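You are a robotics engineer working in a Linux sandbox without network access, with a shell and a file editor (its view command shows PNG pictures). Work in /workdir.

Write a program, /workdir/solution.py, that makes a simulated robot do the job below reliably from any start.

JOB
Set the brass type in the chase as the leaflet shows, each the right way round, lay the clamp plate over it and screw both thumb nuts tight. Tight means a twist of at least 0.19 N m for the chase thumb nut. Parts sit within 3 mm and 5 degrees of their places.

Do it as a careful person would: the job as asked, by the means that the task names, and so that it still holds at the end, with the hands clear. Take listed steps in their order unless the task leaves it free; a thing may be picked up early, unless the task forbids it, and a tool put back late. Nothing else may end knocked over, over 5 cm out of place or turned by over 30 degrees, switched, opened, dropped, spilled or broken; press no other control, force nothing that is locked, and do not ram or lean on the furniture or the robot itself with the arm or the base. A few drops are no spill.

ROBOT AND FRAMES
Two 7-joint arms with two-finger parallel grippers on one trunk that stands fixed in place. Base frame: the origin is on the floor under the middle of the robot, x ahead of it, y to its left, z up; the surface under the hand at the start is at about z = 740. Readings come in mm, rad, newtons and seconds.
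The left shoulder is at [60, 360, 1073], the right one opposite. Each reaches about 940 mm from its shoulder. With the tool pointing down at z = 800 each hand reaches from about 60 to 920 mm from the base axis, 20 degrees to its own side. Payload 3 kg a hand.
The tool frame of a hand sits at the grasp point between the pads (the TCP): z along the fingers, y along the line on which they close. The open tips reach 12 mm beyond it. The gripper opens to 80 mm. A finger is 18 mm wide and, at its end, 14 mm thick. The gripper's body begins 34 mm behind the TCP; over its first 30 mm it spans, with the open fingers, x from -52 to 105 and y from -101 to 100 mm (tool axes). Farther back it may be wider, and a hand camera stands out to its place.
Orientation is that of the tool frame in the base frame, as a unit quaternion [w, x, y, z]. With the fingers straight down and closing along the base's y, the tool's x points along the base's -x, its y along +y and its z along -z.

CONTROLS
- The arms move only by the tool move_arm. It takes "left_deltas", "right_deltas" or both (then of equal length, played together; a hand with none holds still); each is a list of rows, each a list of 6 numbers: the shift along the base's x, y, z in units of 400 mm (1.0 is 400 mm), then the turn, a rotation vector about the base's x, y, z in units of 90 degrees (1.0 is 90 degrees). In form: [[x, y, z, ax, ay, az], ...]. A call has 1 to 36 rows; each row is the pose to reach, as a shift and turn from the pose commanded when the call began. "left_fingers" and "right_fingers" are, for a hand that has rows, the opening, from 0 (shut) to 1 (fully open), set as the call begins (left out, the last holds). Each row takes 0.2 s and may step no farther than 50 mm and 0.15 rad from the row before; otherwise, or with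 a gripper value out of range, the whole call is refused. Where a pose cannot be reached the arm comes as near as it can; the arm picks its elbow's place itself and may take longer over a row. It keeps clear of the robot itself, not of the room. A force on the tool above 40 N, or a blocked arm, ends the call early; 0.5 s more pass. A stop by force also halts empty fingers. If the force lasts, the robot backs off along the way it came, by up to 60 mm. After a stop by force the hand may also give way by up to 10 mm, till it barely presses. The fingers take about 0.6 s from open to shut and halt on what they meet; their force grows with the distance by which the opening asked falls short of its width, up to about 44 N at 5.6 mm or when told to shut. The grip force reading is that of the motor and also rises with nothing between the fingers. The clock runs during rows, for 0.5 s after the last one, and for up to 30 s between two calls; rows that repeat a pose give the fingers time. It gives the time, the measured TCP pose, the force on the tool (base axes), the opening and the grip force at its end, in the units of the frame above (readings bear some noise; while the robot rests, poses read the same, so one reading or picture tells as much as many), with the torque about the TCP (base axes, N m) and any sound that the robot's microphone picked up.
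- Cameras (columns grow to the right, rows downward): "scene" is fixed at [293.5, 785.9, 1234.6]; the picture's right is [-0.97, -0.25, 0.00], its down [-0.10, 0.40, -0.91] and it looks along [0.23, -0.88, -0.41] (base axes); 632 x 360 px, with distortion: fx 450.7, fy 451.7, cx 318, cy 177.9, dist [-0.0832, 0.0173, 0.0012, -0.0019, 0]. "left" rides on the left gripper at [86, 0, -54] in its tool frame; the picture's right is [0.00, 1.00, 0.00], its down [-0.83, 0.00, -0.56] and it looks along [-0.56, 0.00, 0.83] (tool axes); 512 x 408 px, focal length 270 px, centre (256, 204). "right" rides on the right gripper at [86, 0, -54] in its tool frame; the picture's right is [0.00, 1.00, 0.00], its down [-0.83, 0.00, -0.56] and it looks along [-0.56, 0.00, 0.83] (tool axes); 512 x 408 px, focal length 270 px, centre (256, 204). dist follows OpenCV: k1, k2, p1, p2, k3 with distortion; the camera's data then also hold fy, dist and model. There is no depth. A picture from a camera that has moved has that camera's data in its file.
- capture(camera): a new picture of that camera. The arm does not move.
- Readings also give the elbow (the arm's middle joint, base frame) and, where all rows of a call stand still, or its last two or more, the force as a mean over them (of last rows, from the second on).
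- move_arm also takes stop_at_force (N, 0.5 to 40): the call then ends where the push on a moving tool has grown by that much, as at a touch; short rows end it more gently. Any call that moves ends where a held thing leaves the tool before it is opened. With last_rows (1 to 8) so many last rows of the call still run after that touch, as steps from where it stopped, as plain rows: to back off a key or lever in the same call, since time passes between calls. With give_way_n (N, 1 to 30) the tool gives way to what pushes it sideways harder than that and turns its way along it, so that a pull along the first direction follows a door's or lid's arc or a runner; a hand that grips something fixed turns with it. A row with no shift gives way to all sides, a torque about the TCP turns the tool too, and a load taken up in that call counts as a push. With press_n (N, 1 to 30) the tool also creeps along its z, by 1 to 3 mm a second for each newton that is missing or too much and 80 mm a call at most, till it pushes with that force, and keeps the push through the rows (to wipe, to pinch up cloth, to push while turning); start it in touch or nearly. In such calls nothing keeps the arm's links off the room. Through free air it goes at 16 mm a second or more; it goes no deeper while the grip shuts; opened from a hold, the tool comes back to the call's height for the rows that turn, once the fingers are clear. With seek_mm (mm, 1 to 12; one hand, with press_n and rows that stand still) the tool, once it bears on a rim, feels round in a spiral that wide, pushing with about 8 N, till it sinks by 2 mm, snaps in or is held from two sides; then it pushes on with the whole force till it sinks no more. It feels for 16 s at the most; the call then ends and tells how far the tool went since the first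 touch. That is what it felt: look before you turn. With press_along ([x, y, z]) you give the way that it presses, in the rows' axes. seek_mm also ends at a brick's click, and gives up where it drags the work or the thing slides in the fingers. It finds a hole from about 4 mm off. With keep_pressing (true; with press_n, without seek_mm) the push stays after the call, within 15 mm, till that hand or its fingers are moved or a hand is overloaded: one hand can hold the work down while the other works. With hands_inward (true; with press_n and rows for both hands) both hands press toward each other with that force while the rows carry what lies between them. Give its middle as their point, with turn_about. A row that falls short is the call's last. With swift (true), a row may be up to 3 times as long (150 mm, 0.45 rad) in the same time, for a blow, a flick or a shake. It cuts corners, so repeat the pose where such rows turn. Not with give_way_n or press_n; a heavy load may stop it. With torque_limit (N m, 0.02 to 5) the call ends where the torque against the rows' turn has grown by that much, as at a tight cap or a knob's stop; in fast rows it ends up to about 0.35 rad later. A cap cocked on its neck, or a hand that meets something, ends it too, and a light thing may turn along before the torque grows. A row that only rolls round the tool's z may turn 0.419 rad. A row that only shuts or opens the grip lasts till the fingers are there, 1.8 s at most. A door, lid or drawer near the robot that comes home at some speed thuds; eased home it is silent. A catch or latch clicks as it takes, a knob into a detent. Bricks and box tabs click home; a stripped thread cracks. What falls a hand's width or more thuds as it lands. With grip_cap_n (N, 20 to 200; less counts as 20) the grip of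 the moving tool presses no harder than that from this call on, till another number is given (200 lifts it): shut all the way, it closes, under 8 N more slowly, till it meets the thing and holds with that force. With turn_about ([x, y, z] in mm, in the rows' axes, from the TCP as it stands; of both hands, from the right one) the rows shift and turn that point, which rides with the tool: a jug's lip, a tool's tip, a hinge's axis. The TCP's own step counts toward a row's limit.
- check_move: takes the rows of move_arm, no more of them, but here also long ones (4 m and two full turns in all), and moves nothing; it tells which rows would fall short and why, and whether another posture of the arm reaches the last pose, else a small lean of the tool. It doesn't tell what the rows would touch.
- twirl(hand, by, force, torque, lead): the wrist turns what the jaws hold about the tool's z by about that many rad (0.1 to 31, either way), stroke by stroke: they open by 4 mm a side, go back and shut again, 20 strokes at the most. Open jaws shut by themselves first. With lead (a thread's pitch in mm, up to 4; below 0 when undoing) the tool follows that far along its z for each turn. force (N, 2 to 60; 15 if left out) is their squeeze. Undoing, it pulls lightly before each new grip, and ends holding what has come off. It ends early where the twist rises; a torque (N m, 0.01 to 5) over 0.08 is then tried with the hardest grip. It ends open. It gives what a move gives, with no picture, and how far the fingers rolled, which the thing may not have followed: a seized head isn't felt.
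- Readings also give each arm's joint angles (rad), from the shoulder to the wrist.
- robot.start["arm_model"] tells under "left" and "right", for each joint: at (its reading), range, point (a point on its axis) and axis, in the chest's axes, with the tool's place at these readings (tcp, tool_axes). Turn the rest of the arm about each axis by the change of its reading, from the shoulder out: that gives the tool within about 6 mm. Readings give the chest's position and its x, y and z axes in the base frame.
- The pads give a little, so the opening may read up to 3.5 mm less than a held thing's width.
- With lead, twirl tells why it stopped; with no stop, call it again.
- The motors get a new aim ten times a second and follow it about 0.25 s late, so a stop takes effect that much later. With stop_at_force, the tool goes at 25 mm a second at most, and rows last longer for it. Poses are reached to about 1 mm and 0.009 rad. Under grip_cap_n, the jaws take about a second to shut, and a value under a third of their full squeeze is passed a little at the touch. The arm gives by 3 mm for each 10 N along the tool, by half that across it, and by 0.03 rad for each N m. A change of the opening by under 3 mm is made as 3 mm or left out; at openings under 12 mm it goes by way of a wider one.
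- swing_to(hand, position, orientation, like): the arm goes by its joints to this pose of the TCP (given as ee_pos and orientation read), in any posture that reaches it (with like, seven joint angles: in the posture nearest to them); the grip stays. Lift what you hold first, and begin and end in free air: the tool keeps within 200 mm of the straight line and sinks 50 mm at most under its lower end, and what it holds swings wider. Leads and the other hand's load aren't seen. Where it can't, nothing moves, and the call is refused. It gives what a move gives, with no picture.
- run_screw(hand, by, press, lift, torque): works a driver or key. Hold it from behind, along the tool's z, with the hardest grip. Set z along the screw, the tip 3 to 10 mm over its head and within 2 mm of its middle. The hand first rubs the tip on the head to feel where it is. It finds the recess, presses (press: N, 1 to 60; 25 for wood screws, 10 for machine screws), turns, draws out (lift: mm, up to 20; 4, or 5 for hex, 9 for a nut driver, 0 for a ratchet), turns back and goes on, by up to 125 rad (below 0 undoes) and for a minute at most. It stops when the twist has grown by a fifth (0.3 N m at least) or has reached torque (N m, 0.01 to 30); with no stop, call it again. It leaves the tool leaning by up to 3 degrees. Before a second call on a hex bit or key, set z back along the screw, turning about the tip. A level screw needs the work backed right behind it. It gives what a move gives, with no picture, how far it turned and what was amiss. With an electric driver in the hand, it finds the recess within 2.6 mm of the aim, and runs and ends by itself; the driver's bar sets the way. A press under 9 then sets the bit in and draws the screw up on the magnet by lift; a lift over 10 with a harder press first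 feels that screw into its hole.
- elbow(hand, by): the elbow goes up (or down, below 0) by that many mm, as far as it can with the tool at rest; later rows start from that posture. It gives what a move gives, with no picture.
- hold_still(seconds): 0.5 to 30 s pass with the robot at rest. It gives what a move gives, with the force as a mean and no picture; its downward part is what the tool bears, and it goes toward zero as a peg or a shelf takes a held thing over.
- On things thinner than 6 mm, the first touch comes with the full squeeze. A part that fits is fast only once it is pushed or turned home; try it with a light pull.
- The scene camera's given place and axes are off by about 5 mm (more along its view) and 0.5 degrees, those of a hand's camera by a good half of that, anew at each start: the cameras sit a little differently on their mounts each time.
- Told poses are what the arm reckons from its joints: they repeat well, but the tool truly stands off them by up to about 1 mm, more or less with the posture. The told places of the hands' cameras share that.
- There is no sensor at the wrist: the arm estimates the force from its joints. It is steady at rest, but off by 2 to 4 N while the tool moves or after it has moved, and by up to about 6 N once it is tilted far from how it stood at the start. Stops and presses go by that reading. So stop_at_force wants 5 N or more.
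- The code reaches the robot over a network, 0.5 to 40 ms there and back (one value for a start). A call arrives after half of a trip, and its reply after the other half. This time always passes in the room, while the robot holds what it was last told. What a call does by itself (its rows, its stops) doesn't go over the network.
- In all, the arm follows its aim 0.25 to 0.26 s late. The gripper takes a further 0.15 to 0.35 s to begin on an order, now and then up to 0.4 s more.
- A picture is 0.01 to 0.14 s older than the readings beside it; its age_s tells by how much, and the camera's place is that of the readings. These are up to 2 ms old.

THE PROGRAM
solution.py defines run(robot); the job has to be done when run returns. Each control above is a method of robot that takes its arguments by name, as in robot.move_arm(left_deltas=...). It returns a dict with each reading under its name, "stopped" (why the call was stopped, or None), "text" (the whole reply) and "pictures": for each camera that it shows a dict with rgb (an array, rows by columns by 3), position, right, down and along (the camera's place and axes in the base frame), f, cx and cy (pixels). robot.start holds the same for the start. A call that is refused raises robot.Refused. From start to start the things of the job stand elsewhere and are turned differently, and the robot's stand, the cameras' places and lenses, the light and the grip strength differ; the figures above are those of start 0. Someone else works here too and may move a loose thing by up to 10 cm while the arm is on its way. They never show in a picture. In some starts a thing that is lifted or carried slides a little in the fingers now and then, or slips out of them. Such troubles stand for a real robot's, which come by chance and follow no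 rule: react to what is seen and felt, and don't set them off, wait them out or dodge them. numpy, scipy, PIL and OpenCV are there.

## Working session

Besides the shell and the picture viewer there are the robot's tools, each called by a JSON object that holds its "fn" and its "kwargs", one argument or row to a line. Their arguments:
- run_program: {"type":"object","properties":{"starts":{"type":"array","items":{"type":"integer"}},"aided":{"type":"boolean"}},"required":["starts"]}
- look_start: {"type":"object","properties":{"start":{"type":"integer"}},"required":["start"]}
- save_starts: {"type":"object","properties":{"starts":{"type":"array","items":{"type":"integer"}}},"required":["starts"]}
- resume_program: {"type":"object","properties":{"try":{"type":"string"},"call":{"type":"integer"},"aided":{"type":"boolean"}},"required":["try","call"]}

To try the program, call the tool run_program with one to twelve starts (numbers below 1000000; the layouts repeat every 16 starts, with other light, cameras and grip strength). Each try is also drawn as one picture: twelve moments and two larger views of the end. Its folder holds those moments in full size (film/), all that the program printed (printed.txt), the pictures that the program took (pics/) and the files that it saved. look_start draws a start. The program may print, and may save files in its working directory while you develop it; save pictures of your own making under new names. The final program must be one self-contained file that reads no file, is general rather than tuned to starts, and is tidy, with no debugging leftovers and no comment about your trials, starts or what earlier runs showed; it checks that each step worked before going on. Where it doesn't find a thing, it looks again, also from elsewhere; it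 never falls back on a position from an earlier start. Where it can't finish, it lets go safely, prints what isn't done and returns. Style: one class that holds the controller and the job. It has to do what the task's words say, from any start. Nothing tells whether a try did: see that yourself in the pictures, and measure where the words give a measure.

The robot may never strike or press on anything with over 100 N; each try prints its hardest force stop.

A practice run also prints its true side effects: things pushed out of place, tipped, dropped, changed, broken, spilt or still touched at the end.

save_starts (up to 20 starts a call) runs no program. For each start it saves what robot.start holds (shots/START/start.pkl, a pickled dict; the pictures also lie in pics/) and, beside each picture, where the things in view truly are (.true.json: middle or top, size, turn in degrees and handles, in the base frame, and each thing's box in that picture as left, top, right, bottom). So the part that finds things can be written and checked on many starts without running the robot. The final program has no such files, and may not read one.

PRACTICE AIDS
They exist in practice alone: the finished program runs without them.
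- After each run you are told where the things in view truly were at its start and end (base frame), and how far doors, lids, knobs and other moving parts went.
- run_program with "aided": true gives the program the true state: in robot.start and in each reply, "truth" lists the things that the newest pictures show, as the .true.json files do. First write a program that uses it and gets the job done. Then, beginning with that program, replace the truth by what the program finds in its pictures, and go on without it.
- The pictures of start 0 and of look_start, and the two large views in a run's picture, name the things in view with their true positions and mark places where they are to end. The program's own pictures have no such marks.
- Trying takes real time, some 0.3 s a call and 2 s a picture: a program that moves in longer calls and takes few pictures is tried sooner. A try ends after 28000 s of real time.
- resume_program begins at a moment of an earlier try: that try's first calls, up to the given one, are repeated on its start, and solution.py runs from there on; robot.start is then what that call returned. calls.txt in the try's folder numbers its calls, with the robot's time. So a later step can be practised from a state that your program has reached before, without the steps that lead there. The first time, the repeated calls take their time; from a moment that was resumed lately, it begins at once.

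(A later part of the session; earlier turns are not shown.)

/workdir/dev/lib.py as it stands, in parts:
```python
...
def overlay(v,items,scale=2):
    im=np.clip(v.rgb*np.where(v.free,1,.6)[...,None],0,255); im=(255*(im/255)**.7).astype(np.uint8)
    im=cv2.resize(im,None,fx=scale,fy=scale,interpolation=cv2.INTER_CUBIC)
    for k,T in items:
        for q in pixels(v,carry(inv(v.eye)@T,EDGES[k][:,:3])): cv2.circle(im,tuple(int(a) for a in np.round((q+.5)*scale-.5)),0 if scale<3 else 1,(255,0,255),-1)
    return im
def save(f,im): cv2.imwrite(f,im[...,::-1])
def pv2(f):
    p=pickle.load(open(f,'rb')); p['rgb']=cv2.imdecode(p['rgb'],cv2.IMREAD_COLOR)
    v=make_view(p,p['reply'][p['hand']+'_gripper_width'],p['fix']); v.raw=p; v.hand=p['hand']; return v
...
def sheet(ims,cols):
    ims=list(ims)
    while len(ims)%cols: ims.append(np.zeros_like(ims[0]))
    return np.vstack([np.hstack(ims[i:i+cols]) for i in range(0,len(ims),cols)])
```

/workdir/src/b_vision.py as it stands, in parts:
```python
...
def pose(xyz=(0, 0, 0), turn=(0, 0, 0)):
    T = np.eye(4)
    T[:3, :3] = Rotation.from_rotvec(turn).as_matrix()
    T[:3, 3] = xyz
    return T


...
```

{"fn": "run_program", "kwargs": {
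  "starts": [5,14,2,3,6,7],
  "aided": true
}}

```text
start 5: the program ran to its end; ended at 1172 s after 518 calls; force stops 0; side effects: none; picture: runs/021_start5/film.png
truly, at the start (base frame, mm): sprig die middle [783.0, -159.0, 752.0], turned 15.0 degrees; letter t type middle [512.0, 333.0, 752.0], turned 8.0 degrees; letter e type middle [486.0, -116.0, 752.0], turned -14.0 degrees; letter a type middle [780.0, 281.0, 752.0], turned 160.0 degrees; tea character type middle [671.0, 456.0, 752.0], turned 24.0 degrees; clamp plate middle [810.0, 140.0, 761.0], turned -90.0 degrees; chase thumb nut middle [868.0, 20.0, 745.0], turned -129.0 degrees; chase thumb nut middle [638.0, -239.0, 745.0], turned -35.0 degrees; letter n type middle [650.0, -80.0, 752.0], turned -94.0 degrees; letter s type middle [650.0, 280.0, 752.0], turned -76.0 degrees; type chase middle [690.0, 100.0, 754.0], turned -90.0 degrees
truly, at the end (base frame, mm): sprig die middle [691.0, 59.0, 762.0], turned -90.0 degrees; letter t type middle [690.0, 81.0, 762.0], turned -90.0 degrees; letter e type middle [690.0, 99.0, 762.0], turned -90.0 degrees; letter a type middle [691.0, 118.0, 762.0], turned -90.0 degrees; tea character type middle [690.0, 142.0, 762.0], turned -90.0 degrees; clamp plate middle [691.0, 99.0, 759.0], turned -90.0 degrees; chase thumb nut middle [690.0, 178.0, 768.0], turned -106.0 degrees; chase thumb nut middle [691.0, 22.0, 768.0], turned -43.0 degrees
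At type E: the E slipped out of the fingers
At type A: the A is not where it was
At type tea: the tea slipped out of the fingers
At type tea: the tea slipped out of the fingers
At the right nut: the nut slipped out of the fingers
The type is set, the plate is on, both nuts are tight.

start 14: the program ran to its end; ended at 1187 s after 845 calls; force stops 0; side effects: none; picture: runs/021_start14/film.png
truly, at the start (base frame, mm): sprig die middle [607.0, 93.0, 752.0], turned -150.0 degrees; letter t type middle [666.0, 307.0, 752.0], turned -166.0 degrees; letter e type middle [553.0, -331.0, 752.0], turned -155.0 degrees; letter a type middle [717.0, 209.0, 752.0], turned 138.0 degrees; tea character type middle [665.0, 229.0, 752.0], turned 121.0 degrees; clamp plate middle [810.0, 40.0, 761.0], turned -90.0 degrees; chase thumb nut middle [827.0, -177.0, 745.0], turned -37.0 degrees; chase thumb nut middle [594.0, -145.0, 745.0], turned -134.0 degrees; letter s type middle [650.0, 180.0, 752.0], turned -76.0 degrees; letter n type middle [650.0, -180.0, 752.0], turned -94.0 degrees; type chase middle [690.0, 0.0, 754.0], turned -90.0 degrees
truly, at the end (base frame, mm): sprig die middle [690.0, -41.0, 762.0], turned -90.0 degrees; letter t type middle [690.0, -19.0, 762.0], turned -90.0 degrees; letter e type middle [690.0, -1.0, 762.0], turned -90.0 degrees; letter a type middle [690.0, 18.0, 762.0], turned -90.0 degrees; tea character type middle [690.0, 41.0, 762.0], turned -90.0 degrees; clamp plate middle [806.0, 39.0, 761.0], turned -91.0 degrees; chase thumb nut middle [827.0, -177.0, 745.0], turned -37.0 degrees; chase thumb nut middle [594.0, -145.0, 745.0], turned -134.0 degrees; letter n type middle [650.0, -180.0, 752.0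], turned -94.0 degrees; letter s type middle [650.0, 180.0, 752.0], turned -76.0 degrees
At the clamp plate: cannot see how the plate sits in the fingers
At the clamp plate: cannot see how the plate sits in the fingers
At the clamp plate: cannot see how the plate sits in the fingers
At the clamp plate: cannot see how the plate sits in the fingers
At the clamp plate: cannot see how the plate sits in the fingers
At the clamp plate: cannot see how the plate sits in the fingers
At the clamp plate: cannot see how the plate sits in the fingers
At the clamp plate: cannot see how the plate sits in the fingers
At the clamp plate: cannot see how the plate sits in the fingers
At the clamp plate: cannot see how the plate sits in the fingers
At the clamp plate: cannot see how the plate sits in the fingers
At the clamp plate: cannot see how the plate sits in the fingers
At the clamp plate: cannot see how the plate sits in the fingers
At the clamp plate: cannot see how the plate sits in the fingers
At the clamp plate: cannot see how the plate sits in the fingers
At the clamp plate: cannot see how the plate sits in the fingers
At the clamp plate: cannot see how the plate sits in the fingers
At the clamp plate: cannot see how the plate sits in the fingers
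At the clamp plate: cannot see how the plate sits in the fingers
At the clamp plate: cannot see how the plate sits in the fingers
At the clamp plate: cannot see how the plate sits in the fingers
At the clamp plate: cannot see how the plate sits in the fingers
At the clamp plate: cannot see how the plate sits in the fingers
At the clamp plate: cannot see how the plate sits in the fingers
At the clamp plate: cannot see how the plate sits in the fingers
Not done: the clamp plate, the right nut, the left nut

start 2: the program ran to its end; ended at 1082 s after 449 calls; force stops 1, the hardest at 40 N; side effects: none; picture: runs/021_start2/film.png
truly, at the start (base frame, mm): sprig die middle [501.0, 111.0, 752.0], turned 163.0 degrees; letter t type middle [415.0, 164.0, 752.0], turned 104.0 degrees; letter e type middle [446.0, -140.0, 752.0], turned -99.0 degrees; letter a type middle [671.0, 210.0, 752.0], turned -150.0 degrees; tea character type middle [587.0, 358.0, 752.0], turned -34.0 degrees; clamp plate middle [710.0, 40.0, 761.0], turned -90.0 degrees; chase thumb nut middle [651.0, -157.0, 745.0], turned 82.0 degrees; chase thumb nut middle [697.0, -233.0, 745.0], turned -80.0 degrees; letter s type middle [550.0, 180.0, 752.0], turned -76.0 degrees; letter n type middle [550.0, -180.0, 752.0], turned -94.0 degrees; type chase middle [590.0, 0.0, 754.0], turned -90.0 degrees
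truly, at the end (base frame, mm): sprig die middle [590.0, -43.0, 762.0], turned -90.0 degrees; letter t type middle [590.0, -21.0, 762.0], turned -90.0 degrees; letter e type middle [590.0, -3.0, 762.0], turned -90.0 degrees; letter a type middle [590.0, 16.0, 762.0], turned -90.0 degrees; tea character type middle [590.0, 39.0, 762.0], turned -90.0 degrees; clamp plate middle [590.0, -1.0, 759.0], turned -90.0 degrees; chase thumb nut middle [590.0, -80.0, 768.0], turned 39.0 degrees; chase thumb nut middle [590.0, 76.0, 768.0], turned -77.0 degrees; letter n type middle [550.0, -180.0, 752.0], turned -94.0 degrees; letter s type middle [550.0, 180.0, 752.0], turned -76.0 degrees
At type tea: the tea is not where it was
At the left nut: stopped in row 3 (right hand): the force on the tool passed its limit at 40 N (the readings are from after the stop); the commanded pose is now the measured one
The type is set, the plate is on, both nuts are tight.

start 3: the program ran to its end; ended at 328 s after 222 calls; force stops 0; side effects: none; picture: runs/021_start3/film.png
truly, at the start (base frame, mm): sprig die middle [764.0, -101.0, 752.0], turned -56.0 degrees; letter t type middle [627.0, 433.0, 752.0], turned -156.0 degrees; letter e type middle [515.0, -55.0, 752.0], turned -26.0 degrees; letter a type middle [752.0, 331.0, 752.0], turned -68.0 degrees; tea character type middle [640.0, 369.0, 752.0], turned -178.0 degrees; clamp plate middle [760.0, 140.0, 761.0], turned -90.0 degrees; chase thumb nut middle [737.0, 22.0, 745.0], turned 92.0 degrees; chase thumb nut middle [552.0, -107.0, 745.0], turned 163.0 degrees; letter s type middle [600.0, 280.0, 752.0], turned -76.0 degrees; letter n type middle [600.0, -80.0, 752.0], turned -94.0 degrees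; type chase middle [640.0, 100.0, 754.0], turned -90.0 degrees; leaflet middle [916.0, 145.0, 873.0], turned -95.0 degrees
truly, at the end (base frame, mm): sprig die middle [640.0, 59.0, 762.0], turned -90.0 degrees; letter t type middle [640.0, 82.0, 762.0], turned -90.0 degrees; letter e type middle [643.0, 104.0, 762.0], turned -100.0 degrees; letter a type middle [752.0, 331.0, 752.0], turned -68.0 degrees; tea character type middle [640.0, 369.0, 752.0], turned -178.0 degrees; clamp plate middle [760.0, 140.0, 761.0], turned -90.0 degrees; chase thumb nut middle [737.0, 22.0, 745.0], turned 92.0 degrees; chase thumb nut middle [552.0, -107.0, 745.0], turned 163.0 degrees; letter s type middle [600.0, 280.0, 752.0], turned -76.0 degrees
At type sprig: the sprig slipped out of the fingers
At type T: the T slipped out of the fingers
At type E: the E slipped out of the fingers
no hand can take the E as it lies
Not done: type E, type A, type tea, the clamp plate, the right nut, the left nut

start 6: the program ran to its end; ended at 1162 s after 536 calls; force stops 0; side effects: none; picture: runs/021_start6/film.png
truly, at the start (base frame, mm): sprig die middle [557.0, 16.0, 752.0], turned -67.0 degrees; letter t type middle [571.0, 295.0, 752.0], turned -135.0 degrees; letter e type middle [468.0, -235.0, 752.0], turned 86.0 degrees; letter a type middle [747.0, 220.0, 752.0], turned 76.0 degrees; tea character type middle [646.0, 202.0, 752.0], turned -3.0 degrees; clamp plate middle [760.0, 90.0, 761.0], turned -90.0 degrees; chase thumb nut middle [732.0, -125.0, 745.0], turned -121.0 degrees; chase thumb nut middle [668.0, -117.0, 745.0], turned 167.0 degrees; letter s type middle [600.0, 230.0, 752.0], turned -76.0 degrees; letter n type middle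 [600.0, -130.0, 752.0], turned -94.0 degrees; type chase middle [640.0, 50.0, 754.0], turned -90.0 degrees
truly, at the end (base frame, mm): sprig die middle [640.0, 9.0, 762.0], turned -90.0 degrees; letter t type middle [641.0, 31.0, 762.0], turned -90.0 degrees; letter e type middle [641.0, 49.0, 762.0], turned -90.0 degrees; letter a type middle [641.0, 68.0, 762.0], turned -90.0 degrees; tea character type middle [641.0, 91.0, 762.0], turned -90.0 degrees; clamp plate middle [641.0, 49.0, 759.0], turned -90.0 degrees; chase thumb nut middle [640.0, 127.0, 768.0], turned 90.0 degrees; chase thumb nut middle [640.0, -29.0, 768.0], turned -177.0 degrees; letter s type middle [600.0, 230.0, 752.0], turned -76.0 degrees; letter n type middle [600.0, -130.0, 752.0], turned -94.0 degrees
At type E: the E is not where it was
At type E: the E slipped out of the fingers
At type tea: the tea slipped out of the fingers
At the clamp plate: the plate does not lie flat on the chase
At the left nut: the nut slipped out of the fingers
The type is set, the plate is on, both nuts are tight.

start 7: the program ran to its end; ended at 957 s after 365 calls; force stops 0; side effects: none; picture: runs/021_start7/film.png
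truly, at the start (base frame, mm): sprig die middle [706.0, -135.0, 752.0], turned -15.0 degrees; letter t type middle [467.0, 211.0, 752.0], turned -19.0 degrees; letter e type middle [605.0, -100.0, 752.0], turned 17.0 degrees; letter a type middle [618.0, 201.0, 752.0], turned 61.0 degrees; tea character type middle [577.0, 319.0, 752.0], turned 167.0 degrees; clamp plate middle [710.0, 90.0, 761.0], turned -90.0 degrees; chase thumb nut middle [719.0, -50.0, 745.0], turned 132.0 degrees; chase thumb nut middle [634.0, -202.0, 745.0], turned 82.0 degrees; letter s type middle [550.0, 230.0, 752.0], turned -76.0 degrees; letter n type middle [550.0, -130.0, 752.0], turned -94.0 degrees; type chase middle [590.0, 50.0, 754.0], turned -90.0 degrees; leaflet middle [902.0, 110.0, 873.0], turned -84.0 degrees
truly, at the end (base frame, mm): sprig die middle [591.0, 9.0, 762.0], turned -89.0 degrees; letter t type middle [591.0, 32.0, 762.0], turned -89.0 degrees; letter e type middle [591.0, 50.0, 762.0], turned -89.0 degrees; letter a type middle [591.0, 69.0, 762.0], turned -89.0 degrees; tea character type middle [590.0, 91.0, 762.0], turned -90.0 degrees; clamp plate middle [590.0, 50.0, 759.0], turned -89.0 degrees; chase thumb nut middle [591.0, -27.0, 768.0], turned 147.0 degrees; chase thumb nut middle [589.0, 129.0, 768.0], turned 20.0 degrees; letter s type middle [550.0, 230.0, 752.0], turned -76.0 degrees; letter n type middle [550.0, -130.0, 752.0], turned -94.0 degrees
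The type is set, the plate is on, both nuts are tight.
```

```bash
cd /workdir && grep -v "find_plate" runs/021_start14/log.txt | cut -c1-220 | sed -n '/lay_plate/,$p' | head -50; echo ======; grep -v "find_plate" runs/021_start3/log.txt | cut -c1-220 | sed -n '/set_type sprig/,$p' | grep -v "fit view[0-9]* chase" | head -150
```

```text
[282 c205 left] lay_plate
[282 c206 left] pick plate {cost=8.24 plain=True width=48 opening=71.00 tool=[-2.07, -6.0, 11.54, 0.0, 165.0, 0.0] spin=[0.0, 0.0, 0.0, 0.0, 0.0, 180.0]}
      fit view57 plate 1.00 d [0.45, -0.98, -0.04, 0.41, -0.05, 0.08] at [810.47, 40.98, 759.2, 0.28, -0.36, -90.17]
      fit view58 plate 0.82 d [0.17, -0.14, -0.15, -0.39, -0.08, 0.04] at [810.33, 40.81, 759.05, -0.09, -0.12, -90.13]
[288 c211 left] take plate [804.34, 42.92, 770.58, 119.33, 119.07, -15.83] 48
      -> w 47.70
      fit view59 plate 0.53 d [-0.48, -0.06, -0.12, -0.5, 0.13, -0.31] at [804.14, 40.82, 773.68, -0.37, 0.38, -90.44]
      fit view59 plate 0.45 d [-0.37, -0.02, 0.05, 0.13, -0.15, -0.31] at [804.18, 43.71, 773.85, -0.1, -0.34, -90.44]
      fit view59 plate 0.20 d [3.61, -0.22, 1.22, -0.27, 0.3, -2.94] at [803.99, 47.23, 774.29, -6.25, -6.14, -92.96]
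      fit view59 plate 0.35 d [2.31, -0.46, 0.45, 2.43, -1.48, 1.83] at [803.76, 51.52, 775.35, 7.03, 2.96, -88.31]
      fit view59 plate 0.08 d [0.47, 0.37, 0.28, 1.75, 1.09, 1.07] at [804.58, 48.39, 772.0, -10.56, -12.98, -88.33]
      fit view59 plate 0.07 d [0.02, -0.01, -0.02, -0.08, -0.22, 0.01] at [804.21, 55.17, 776.84, 12.29, 12.28, -89.41]
      fit view59 plate 0.06 d [0.46, 0.44, 1.5, 0.21, 3.55, 0.26] at [804.65, 46.53, 772.33, -17.65, -17.77, -88.67]
      fit view59 plate 0.00 d [0.0, -0.0, 0.0, 0.0, -0.0, 0.0] at [816.23, 34.87, 768.69, 20.38, 20.19, -88.33]
   !! measure_hold RuntimeError('cannot see how the plate sits in the fingers') w 47.70
   !! pick RuntimeError('cannot see how the plate sits in the fingers') w 47.70
   !! lay_plate RuntimeError('cannot see how the plate sits in the fingers') w 47.70
[294 c216 left] let_go
   c217 move_arm stopped in row 6 (left hand): the force on the tool changed by as much as was asked; the commanded pose now lies on the row's line, as far along as the tool got (stopped in row 6 (left hand): the force o
[296 c217 left] release
[298 c219 left] forget plate
[298 c219 left] find_chase
[298 c219 left] look_at [690.43, 0.19, 740.96] 240
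      fit view60 chase 0.78 d [-0.11, -0.34, -0.32, 0.0, 0.0, 0.03] at [690.09, 0.3, 740.64, -0.0, 0.0, -90.14]
[304 c223 left] search plate
[304 c223 left] look_at [804.91, 39.43, 753.64] 240
[306 c226 left] review
[316 c230 left] inspect sprig view62 [40.4, 0.0, 10.0, 0.0, 0.0, 0.0]
      fit view62 chase 1.00 d [0.07, 0.32, 0.18, 0.0, 0.0, -0.01] at [690.41, 0.23, 740.82, -0.0, 0.0, -90.15]
      fit view62 sprig 0.9657751 d [0.29, 0.15, -0.0, 0.0, -0.0, 0.02] at [690.45, -41.21, 750.82, -0.0, 0.0, -90.13]
      -> True [41.44, 0.15, 10.0, 0.0, -0.0, 0.02]
[316 c230 left] inspect T view62 [17.95, 0.0, 10.0, 0.0, 0.0, 0.0]
      fit view62 chase 1.00 d [0.0, -0.0, 0.0, 0.0, -0.0, 0.0] at [690.41, 0.23, 740.82, -0.0, 0.0, -90.15]
      fit view62 T 0.9796274 d [0.14, 0.16, -0.0, 0.0, -0.0, -0.43] at [690.51, -18.61, 750.82, -0.0, -0.0, -90.57]
      -> True [18.84, 0.16, 10.0, 0.0, -0.0, -0.43]
[316 c230 left] inspect E view62 [0.0, 0.0, 10.0, 0.0, 0.0, 0.0]
      fit view62 chase 1.00 d [0.0, 0.0, -0.0, 0.0, -0.0, 0.0] at [690.41, 0.23, 740.82, -0.0, 0.0, -90.15]
      fit view62 E 0.966037 d [0.1, 0.19, -0.0, -0.0, -0.0, -0.4] at [690.59, -0.62, 750.82, -0.0, 0.0, -90.55]
      -> True [0.85, 0.19, 10.0, -0.0, -0.0, -0.4]
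[316 c230 left] inspect A view62 [-18.95, 0.0, 10.0, 0.0, 0.0, 0.0]
      fit view62 chase 1.00 d [-0.0, -0.0, 0.0, -0.0, -0.0, -0.0] at [690.41, 0.23, 740.82, -0.0, 0.0, -90.15]
      fit view62 A 0.9738082 d [-0.02, -0.11, -0.0, -0.0, -0.0, -0.87] at [691.09, 18.45, 750.82, -0.0, 0.0, -91.02]
      -> True [-18.22, 0.64, 10.0, -0.0, -0.0, -0.87]
[316 c230 left] inspect tea view62 [-41.4, 0.0, 10.0, 0.0, 0.0, 0.0]
      fit view62 chase 1.00 d [0.0, 0.0, -0.0, 0.0, 0.0, 0.0] at [690.41, 0.23, 740.82, -0.0, 0.0, -90.15]
      fit view62 tea 0.96324337 d [-0.2, -0.19, 0.0, -0.0, -0.0, -0.16] at [691.07, 41.08, 750.82, -0.0, 0.0, -90.31]
      -> True [-40.85, 0.56, 10.0, -0.0, -0.0, -0.16]
[316 c230 left] lay_plate
[316 c231 left] pick plate {cost=5.24 plain=True width=48 opening=62.00 tool=[-2.07, 0.0, 11.54, 0.0, 165.0, 0.0] spin=[0.0, 0.0, 0.0, 0.0, 0.0, 180.0]}
      fit view63 plate 0.99 d [-0.87, 0.61, -0.27, 0.12, -0.06, 0.02] at [804.92, 40.57, 758.94, 0.05, -0.14, -90.47]
======
[70 c50 left] set_type sprig
[70 c50 left] park
   c53 elbow None () (left hand out of reach, approached as far as the arm can: row 1)
[88 c53 right] stopover sprig {hand=right grasp={cost=5.00 plain=False width=25.80 opening=38.80 tool=[-0.0, -0.0, 20.5, -127.28, 127.28, 0.0] spin=[0.0, 0.0, 0.0, 0.0, 0.0, 0.0]} direct=False tool=[764.37, -99.56, 760.0
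      -> stopover [740.0, -60.0, 739.35, -0.0, -0.0, -120.0]
[88 c54 right] pick sprig {cost=5.00 plain=False width=25.80 opening=38.80 tool=[-0.0, -0.0, 20.5, -127.28, 127.28, 0.0] spin=[0.0, 0.0, 0.0, 0.0, 0.0, 0.0]}
      fit view18 sprig 0.9532755 d [-0.14, 0.24, 0.16, 0.0, -0.0, 0.44] at [762.83, -99.52, 739.69, 0.0, -0.0, -55.81]
      fit view19 sprig 0.94779456 d [-0.01, -0.06, -0.23, 0.0, 0.0, 0.03] at [762.77, -99.55, 739.46, 0.0, -0.0, -55.78]
[95 c59 right] take sprig [762.77, -99.55, 759.96, -52.95, 172.04, -0.0] 25.80
      -> w 25.60
      fit view20 sprig 0.90591913 d [-0.26, 0.13, 0.09, 0.46, 0.06, 0.02] at [762.78, -98.61, 754.75, 0.45, -0.17, -55.76]
      fit view20 sprig 0.9046454 d [-0.23, 0.0, -0.02, 0.0, 0.0, -0.04] at [762.68, -98.71, 754.73, 0.0, -0.0, -55.83]
      in_hand [0.21, 0.45, 19.96] [0.36, 0.23, 19.96, -127.59, 126.75, -0.33] w 25.60
[100 c64 right] put_down [740.0, -60.0, 739.35, -0.0, -0.0, -120.0]
      fit view21 sprig 0.9558755 d [0.01, 0.11, 0.14, 0.85, -0.09, 0.09] at [740.0, -60.31, 754.17, 0.13, -0.49, -119.47]
      fit view21 sprig 0.95024234 d [-0.01, -0.0, -0.13, 0.0, 0.0, 0.15] at [739.91, -60.23, 754.05, -0.29, 0.45, -119.42]
      in_hand [0.22, 0.45, 19.95] [0.36, 0.24, 19.95, -127.43, 126.92, -0.33] w 25.60
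[107 c68 right] release
[110 c70 right] stopover sprig {hand=right grasp={cost=5.49 plain=False width=22 opening=35 tool=[-0.61, -0.0, 21.59, -179.32, 0.0, 15.69] spin=[0.0, 0.0, 0.0, 0.0, 0.0, 0.0]} direct=False tool=[740.31, -59.47, 760.95, -
      -> stopover [740.0, -60.0, 739.35, 0.0, 0.0, 150.0]
[110 c71 right] pick sprig {cost=5.49 plain=False width=22 opening=35 tool=[-0.61, -0.0, 21.59, -179.32, 0.0, 15.69] spin=[0.0, 0.0, 0.0, 0.0, 0.0, 0.0]}
      fit view22 sprig 0.96120244 d [0.24, -0.31, 0.22, 0.0, -0.0, -0.14] at [740.36, -58.76, 739.57, -0.0, 0.0, -120.14]
      fit view23 sprig 0.95703804 d [-0.03, 0.06, 0.08, -0.0, -0.0, -0.07] at [740.43, -58.76, 739.64, -0.0, 0.0, -120.21]
[117 c76 right] take sprig [740.74, -58.23, 761.24, -85.32, 148.39, 7.46] 22
      -> w 21.60
   c80 move_arm stopped in row 4 (right hand): the held thing left the tool; the commanded pose is now the measured one (stopped in row 4 (right hand): the held thing left the tool; the commanded pose is now the measured
   !! pick RuntimeError('the sprig slipped out of the fingers') w 0.00
   !! set_type RuntimeError('the sprig slipped out of the fingers') w 0.00
[122 c80 right] let_go
[122 c80 right] release
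[125 c82 right] forget sprig
[125 c82 right] find_chase
[125 c82 right] look_at [638.62, 100.74, 739.35] 240
[125 c82 right] park
   c84 elbow None () (right hand out of reach, approached as far as the arm can: row 1)
[133 c87 left] search sprig
[133 c87 left] look_at [740.63, -58.38, 752.31] 240
[140 c91 left] review
[140 c91 left] set_type sprig
[140 c91 left] park
   c94 elbow None () (left hand out of reach, approached as far as the arm can: row 1)
[150 c94 right] stopover sprig {hand=right grasp={cost=5.49 plain=False width=22 opening=35 tool=[-0.61, -0.0, 21.59, -179.32, 0.0, 15.69] spin=[0.0, 0.0, 0.0, 0.0, 0.0, 0.0]} direct=False tool=[744.33, -58.05, 760.9, -8
      -> stopover [740.0, -60.0, 739.35, 0.0, 0.0, 150.0]
[150 c95 right] pick sprig {cost=5.49 plain=False width=22 opening=35 tool=[-0.61, -0.0, 21.59, -179.32, 0.0, 15.69] spin=[0.0, 0.0, 0.0, 0.0, 0.0, 0.0]}
      fit view26 sprig 0.9624727 d [0.5, 0.12, 0.6, -0.0, 0.0, -0.46] at [742.95, -57.68, 739.91, -0.0, 0.0, -119.98]
      fit view27 sprig 0.9619286 d [-0.22, -0.13, -0.26, -0.0, 0.0, -0.12] at [742.95, -57.42, 739.65, -0.0, 0.0, -120.1]
[157 c100 right] take sprig [743.26, -56.89, 761.24, -85.46, 148.32, 7.48] 22
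      -> w 21.60
      fit view28 sprig 0.9507929 d [0.23, -0.23, 0.29, 0.02, 0.47, -0.11] at [743.44, -57.36, 754.94, 0.5, 0.26, -120.21]
      fit view28 sprig 0.94745076 d [0.0, -0.27, -0.17, -0.0, 0.0, -0.04] at [743.52, -57.15, 754.78, -0.0, 0.0, -120.14]
      in_hand [-0.62, 0.28, 21.35] [4.25, 0.27, 20.93, -179.3, -0.18, 15.4] w 21.60
[162 c105 right] put_down [740.0, -60.0, 739.35, 0.0, 0.0, 150.0]
      fit view29 sprig 0.35948002 d [-0.47, 0.21, -2.06, 0.5, -4.95, -1.29] at [740.58, -59.93, 752.19, 6.6, -1.47, 148.85]
      fit view29 sprig 0.9573459 d [-6.08, 0.11, -2.39, 0.11, 1.1, -0.13] at [740.28, -59.65, 751.86, -1.44, 0.11, 150.11]
      fit view29 sprig 0.9438576 d [0.0, -0.01, -0.17, -0.0, -0.0, -0.02] at [740.27, -59.51, 751.69, -0.03, -0.41, 150.23]
      in_hand [-0.62, 0.28, 23.91] [4.69, 0.27, 23.45, -179.3, -0.21, 15.4] w 21.40
   c109 move_arm stopped in row 5 (right hand): the force on the tool changed by as much as was asked; the commanded pose now lies on the row's line, as far along as the tool got (stopped in row 5 (right hand): the force
[169 c109 right] release
[171 c112 right] pick sprig {cost=2.00 plain=True width=22 opening=35 tool=[-2.0, -0.0, 20.5, -180.0, 0.0, 0.0] spin=[0.0, 0.0, 0.0, 0.0, 0.0, 0.0]}
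      fit view30 sprig 0.95483625 d [0.13, 0.23, 0.66, 0.0, -0.0, 0.32] at [740.14, -59.49, 740.01, 0.0, -0.0, 150.32]
      fit view31 sprig 0.95440286 d [-0.1, -0.01, -0.33, 0.0, 0.0, -0.4] at [740.24, -59.53, 739.68, 0.0, -0.0, 149.92]
[176 c117 right] take sprig [741.97, -60.53, 760.18, 46.71, 173.83, -0.0] 22
      -> w 21.60
      fit view32 sprig 0.95774037 d [0.15, -0.19, 0.2, -0.01, 0.81, -0.25] at [740.62, -59.63, 755.02, -1.07, 0.42, 149.66]
      fit view32 sprig 0.9521482 d [0.0, -0.23, -0.29, -0.0, -0.0, -0.22] at [740.77, -59.67, 754.73, -0.0, 0.16, 149.69]
      in_hand [-1.79, 0.29, 20.62] [1.72, 0.23, 20.62, -179.81, -0.28, -0.27] w 21.60
      fit view33 sprig 0.9492661 d [0.27, 0.08, 0.29, 0.11, 0.67, -0.08] at [638.96, 59.47, 781.91, 0.51, 0.67, -89.61]
      fit view33 sprig 0.9433541 d [-0.0, -0.0, -0.32, -0.0, 0.0, 0.01] at [638.88, 59.73, 781.58, -0.1, 0.24, -89.51]
      in_hand [-1.79, 0.29, 20.65] [1.72, 0.23, 20.66, -179.81, -0.26, -0.27] w 21.60
[186 c124 right] bring [40.4, 0.0, 10.0, 0.0, 0.0, 0.0] 24.50 (step 5.00)
      -> False [39.75, -0.11, 24.85, -0.21, 0.09, 0.37] (1.10 2.70 -0.30)
      fit view34 sprig 0.9562159 d [0.11, 0.12, 0.28, 0.2, 0.79, -0.11] at [638.44, 60.82, 764.76, 0.67, 0.71, -89.79]
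      fit view34 sprig 0.9497322 d [0.0, 0.01, -0.25, -0.0, -0.0, -0.01] at [638.32, 60.93, 764.5, -0.1, 0.24, -89.69]
      in_hand [-1.79, 0.29, 20.63] [1.72, 0.22, 20.63, -179.81, -0.28, -0.27] w 21.60
[188 c126 right] bring [40.4, 0.0, 10.0, 0.0, 0.0, 0.0] 20.50
      -> False [40.39, -0.04, 20.66, -0.21, 0.09, 0.32] (0.90 2.70 0.10)
[189 c127 right] bring [40.4, 0.0, 10.0, 0.0, 0.0, 0.0] 18.00
      -> False [40.19, 0.06, 18.36, -0.21, 0.09, 0.32] (0.90 2.20 -0.20)
[190 c128 right] bring [40.4, 0.0, 10.0, 0.0, 0.0, 0.0] 8.00 (step 2.00)
      -> False [40.59, 0.22, 9.96, -0.05, 0.09, 0.32] (0.60 1.20 3.70)
[192 c129 right] release
[195 c132 right] inspect sprig view35 [40.4, 0.0, 10.0, 0.0, 0.0, 0.0]
      fit view35 sprig 0.96313477 d [-0.21, 0.29, 0.0, 0.0, -0.0, 0.65] at [638.73, 60.47, 749.4, -0.0, -0.0, -89.4]
      -> True [40.19, 0.29, 10.0, 0.0, -0.0, 0.65]
[195 c132 right] set_type T
[195 c132 right] park
   c134 elbow None () (right hand out of reach, approached as far as the arm can: row 1)
[200 c135 left] pick T {cost=2.00 plain=True width=22 opening=35 tool=[-2.0, 0.0, 20.5, 0.0, 180.0, 0.0] spin=[0.0, 0.0, 0.0, 0.0, 0.0, 0.0]}
      fit view36 T 0.96446687 d [-0.42, -0.31, 0.13, -0.0, 0.0, 0.46] at [625.76, 432.96, 739.67, 0.0, 0.0, -155.96]
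      fit view37 T 0.9566819 d [0.77, -0.07, -0.5, -0.0, 0.0, -0.03] at [625.03, 432.71, 739.16, 0.0, 0.0, -155.99]
[210 c141 left] take T [626.86, 433.52, 759.66, -176.06, -37.44, 0.0] 22
      -> w 21.40
      fit view38 T 0.9420817 d [-0.5, -0.03, 0.46, 0.0, -0.63, -0.02] at [625.36, 432.53, 754.23, -0.86, -0.34, -156.01]
      fit view38 T 0.9316797 d [0.0, -0.01, -0.48, -0.0, 0.0, -0.01] at [624.91, 432.31, 753.75, 0.0, -0.16, -156.0]
      in_hand [-2.14, -0.07, 20.77] [-2.13, -0.01, 20.77, 0.01, -179.95, -0.35] w 21.40
   c147 move_arm stopped in row 15 (left hand): the held thing left the tool; the commanded pose is now the measured one (stopped in row 15 (left hand): the held thing left the tool; the commanded pose is now the measure
   !! set_type RuntimeError('the T slipped out of the fingers') w 0.00
[218 c147 left] let_go
[218 c147 left] release
[221 c149 left] forget T
[221 c149 left] find_chase
[221 c149 left] look_at [639.29, 100.44, 739.31] 240
[225 c152 left] search T
[225 c152 left] look_at [515.06, 191.14, 752.68] 240
[228 c155 left] review
[231 c158 left] inspect sprig view41 [40.4, 0.0, 10.0, 0.0, 0.0, 0.0]
      fit view41 sprig 0.97218585 d [0.09, 0.22, -0.0, 0.0, -0.0, 0.91] at [639.61, 60.08, 749.58, -0.0, -0.0, -89.04]
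      -> True [40.49, 0.22, 10.0, 0.0, -0.0, 0.91]
[231 c158 left] set_type T
[231 c159 left] pick T {cost=2.00 plain=True width=22 opening=35 tool=[-2.0, 0.0, 20.5, 0.0, 180.0, 0.0] spin=[0.0, 0.0, 0.0, 0.0, 0.0, 0.0]}
      fit view42 T 0.9670893 d [0.07, 0.11, -0.5, -0.0, 0.0, 0.42] at [511.87, 246.09, 739.18, 0.0, 0.0, -112.05]
      fit view43 T 0.96599996 d [-0.43, 0.05, 0.6, -0.0, 0.0, -0.1] at [512.08, 246.47, 739.78, 0.0, 0.0, -112.15]
[238 c164 left] take T [512.84, 248.32, 760.28, 149.36, 100.46, 0.0] 22
      -> w 21.40
      fit view44 T 0.93566597 d [0.09, -0.02, 0.19, 0.01, -0.91, -0.27] at [512.64, 246.55, 754.94, -0.89, -0.61, -112.42]
      fit view44 T 0.93122923 d [0.0, 0.04, -0.15, 0.0, -0.0, -0.38] at [512.73, 246.61, 754.78, 0.0, 0.0, -112.53]
      in_hand [-2.29, 0.01, 19.76] [-2.27, 0.04, 19.76, 0.16, -179.97, 0.25] w 21.40
      fit view45 T 0.94482684 d [0.29, -0.03, 0.0, -0.13, -0.76, -0.14] at [638.96, 85.1, 781.0, -0.94, -0.6, -90.41]
      fit view45 T 0.9426149 d [-0.0, 0.06, -0.0, 0.0, -0.0, -0.07] at [639.05, 85.39, 780.99, -0.23, -0.1, -90.34]
      in_hand [-2.28, -0.06, 19.76] [-2.27, 0.1, 19.76, 0.28, -179.97, 0.25] w 21.40
[247 c171 left] bring [15.45, 0.0, 10.0, 0.0, 0.0, 0.0] 24.50 (step 5.00)
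      -> False [15.74, 0.42, 23.99, -0.08, -0.21, -0.41] (0.80 0.50 -1.50)
      fit view46 T 0.9073896 d [0.53, -0.02, -0.2, -0.19, -0.54, 0.17] at [639.44, 83.86, 762.69, -0.81, -0.37, -90.17]
      fit view46 T 0.90776867 d [0.0, 0.09, 0.21, -0.0, 0.0, 0.14] at [639.55, 84.39, 762.9, -0.23, -0.1, -90.2]
      in_hand [-2.29, -0.14, 19.75] [-2.27, 0.19, 19.76, 0.05, -179.97, 0.25] w 21.40
[249 c173 left] bring [17.95, 0.0, 10.0, 0.0, 0.0, 0.0] 20.50
      -> False [18.42, -0.24, 20.07, -0.08, -0.21, -0.2] (1.50 1.50 -1.50)
[250 c174 left] bring [17.95, 0.0, 10.0, 0.0, 0.0, 0.0] 18.00
      -> False [18.42, -0.24, 17.57, -0.08, -0.21, -0.2] (1.80 1.00 -0.30)
[251 c175 left] bring [17.95, 0.0, 10.0, 0.0, 0.0, 0.0] 8.00 (step 2.00)
      -> False [17.96, 0.31, 10.16, 0.08, -0.05, -0.2] (0.00 0.20 4.80)
[253 c176 left] release
[256 c179 left] inspect T view47 [17.95, 0.0, 10.0, 0.0, 0.0, 0.0]
      fit view47 T 0.97306985 d [0.35, 0.23, -0.0, -0.0, -0.0, -0.47] at [639.48, 82.04, 749.39, 0.0, -0.0, -90.42]
      -> True [18.3, 0.23, 10.0, -0.0, -0.0, -0.47]
[256 c179 left] set_type E
[256 c179 left] park
   c181 elbow None () (left hand out of reach, approached as far as the arm can: row 1)
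[262 c182 right] pick E {cost=2.00 plain=True width=22 opening=35 tool=[-2.0, -0.0, 20.5, -180.0, 0.0, 0.0] spin=[0.0, 0.0, 0.0, 0.0, 0.0, 0.0]}
      fit view48 E 0.9624144 d [-0.55, -0.03, -0.24, -0.0, 0.0, -0.05] at [513.41, -54.63, 739.3, -0.0, 0.0, -25.74]
      fit view49 E 0.9453438 d [-0.06, 0.2, 0.12, -0.0, -0.0, -0.13] at [513.45, -54.43, 739.42, -0.0, 0.0, -25.86]
[270 c188 right] take E [511.65, -53.55, 759.92, -175.44, 40.28, 0.0] 22
      -> w 21.40
      fit view50 E 0.885448 d [0.27, -0.23, 0.37, 0.12, 0.66, 0.01] at [513.18, -54.29, 754.89, 0.15, 0.74, -25.85]
      fit view50 E 0.8792915 d [0.0, -0.27, -0.32, -0.0, 0.0, 0.11] at [512.92, -54.21, 754.58, -0.12, 0.12, -25.75]
      in_hand [-1.74, 0.19, 20.48] [1.76, 0.27, 20.48, 179.78, -0.19, -0.08] w 21.40
   c194 move_arm stopped in row 14 (right hand): the held thing left the tool; the commanded pose is now the measured one (stopped in row 14 (right hand): the held thing left the tool; the commanded pose is now the measu
   !! set_type RuntimeError('the E slipped out of the fingers') w 0.00
[279 c194 right] let_go
[279 c194 right] release
```

```bash
cd /workdir && grep -v "find_plate" runs/021_start3/log.txt | cut -c1-240 | sed -n '/c194 right\] let_go/,$p' | head -30; grep -H "left the tool" runs/0*/log.txt | cut -c1-90; cat > dev/t_a.py <<'E'
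exec(open('/workdir/dev/lib.py').read())
ims=[]
for n in (57,58,59):
    v=pv2(f'runs/021_start14/v{n:03d}.pkl')
    T=pose((804.14, 40.82, 773.68),np.radians([-0.37, 0.38, -90.44])) if n==59 else pose((810.33, 40.81, 759.05),np.radians([-0.09, -0.12, -90.13]))
    ims.append(overlay(v,[('plate',T)],1))
for n in (53,54,55):
    v=pv2(f'runs/021_start3/v{n:03d}.pkl'); ims.append(overlay(v,[],1))
save('o.png',sheet(ims,3))
E
python3 dev/t_a.py
```

```text
[279 c194 right] let_go
[279 c194 right] release
[282 c196 right] forget E
[282 c196 right] find_chase
[282 c196 right] look_at [638.48, 100.66, 739.4] 240
[282 c196 right] park
   c198 elbow None () (right hand out of reach, approached as far as the arm can: row 1)
      fit view51 chase 0.99 d [0.02, 0.0, 0.35, -0.0, 0.0, 0.0] at [639.55, 100.71, 739.74, -0.0, 0.0, -89.95]
[291 c201 left] search E
[291 c201 left] look_at [638.1, 103.33, 752.74] 240
[293 c204 left] study E [644.0, 104.0, 752.74]
      fit_fallen (53 54 55 56) E 0.96 [641.58, 103.66, 773.74, -112.43, 136.86, 2.03] z axis [0.02, 0.05, -1.0] up in thing [-0.05, -0.01, -1.0] low 750.08 1.41
[313 c219 left] stand_up E [641.58, 103.66, 773.74, -112.43, 136.86, 2.03]
[313 c219 left] forget E
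   !! stand_up LookupError('no hand can take the E as it lies') w 31.50
   !! study LookupError('no hand can take the E as it lies') w 31.50
   !! search LookupError('no hand can take the E as it lies') w 31.50
[313 c219 left] let_go
[313 c219 left] park
   c222 elbow None () (left hand out of reach, approached as far as the arm can: row 1)
done 297.74
runs/016_start0/log.txt:   c85 move_arm stopped in row 4 (left hand): the held thing left 
runs/016_start3/log.txt:   c65 move_arm stopped in row 7 (right hand): the held thing left
runs/016_start5/log.txt:   c151 move_arm stopped in row 6 (left hand): the held thing left
runs/016_start5/log.txt:   c168 move_arm stopped in row 8 (left hand): the held thing left
runs/021_start3/log.txt:   c80 move_arm stopped in row 4 (right hand): the held thing left
runs/021_start3/log.txt:   c147 move_arm stopped in row 15 (left hand): the held thing lef
runs/021_start3/log.txt:   c194 move_arm stopped in row 14 (right hand): the held thing le
runs/021_start5/log.txt:   c108 move_arm stopped in row 13 (left hand): the held thing lef
runs/021_start5/log.txt:   c191 move_arm stopped in row 4 (left hand): the held thing left
runs/021_start5/log.txt:   c216 move_arm stopped in row 9 (left hand): the held thing left
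runs/021_start5/log.txt:   c297 move_arm stopped in row 8 (right hand): the held thing lef
runs/021_start6/log.txt:   c121 move_arm stopped in row 4 (right hand): the held thing lef
runs/021_start6/log.txt:   c223 move_arm stopped in row 5 (left hand): the held thing left
runs/021_start6/log.txt:   c406 move_arm stopped in row 5 (right hand): the held thing lef
```

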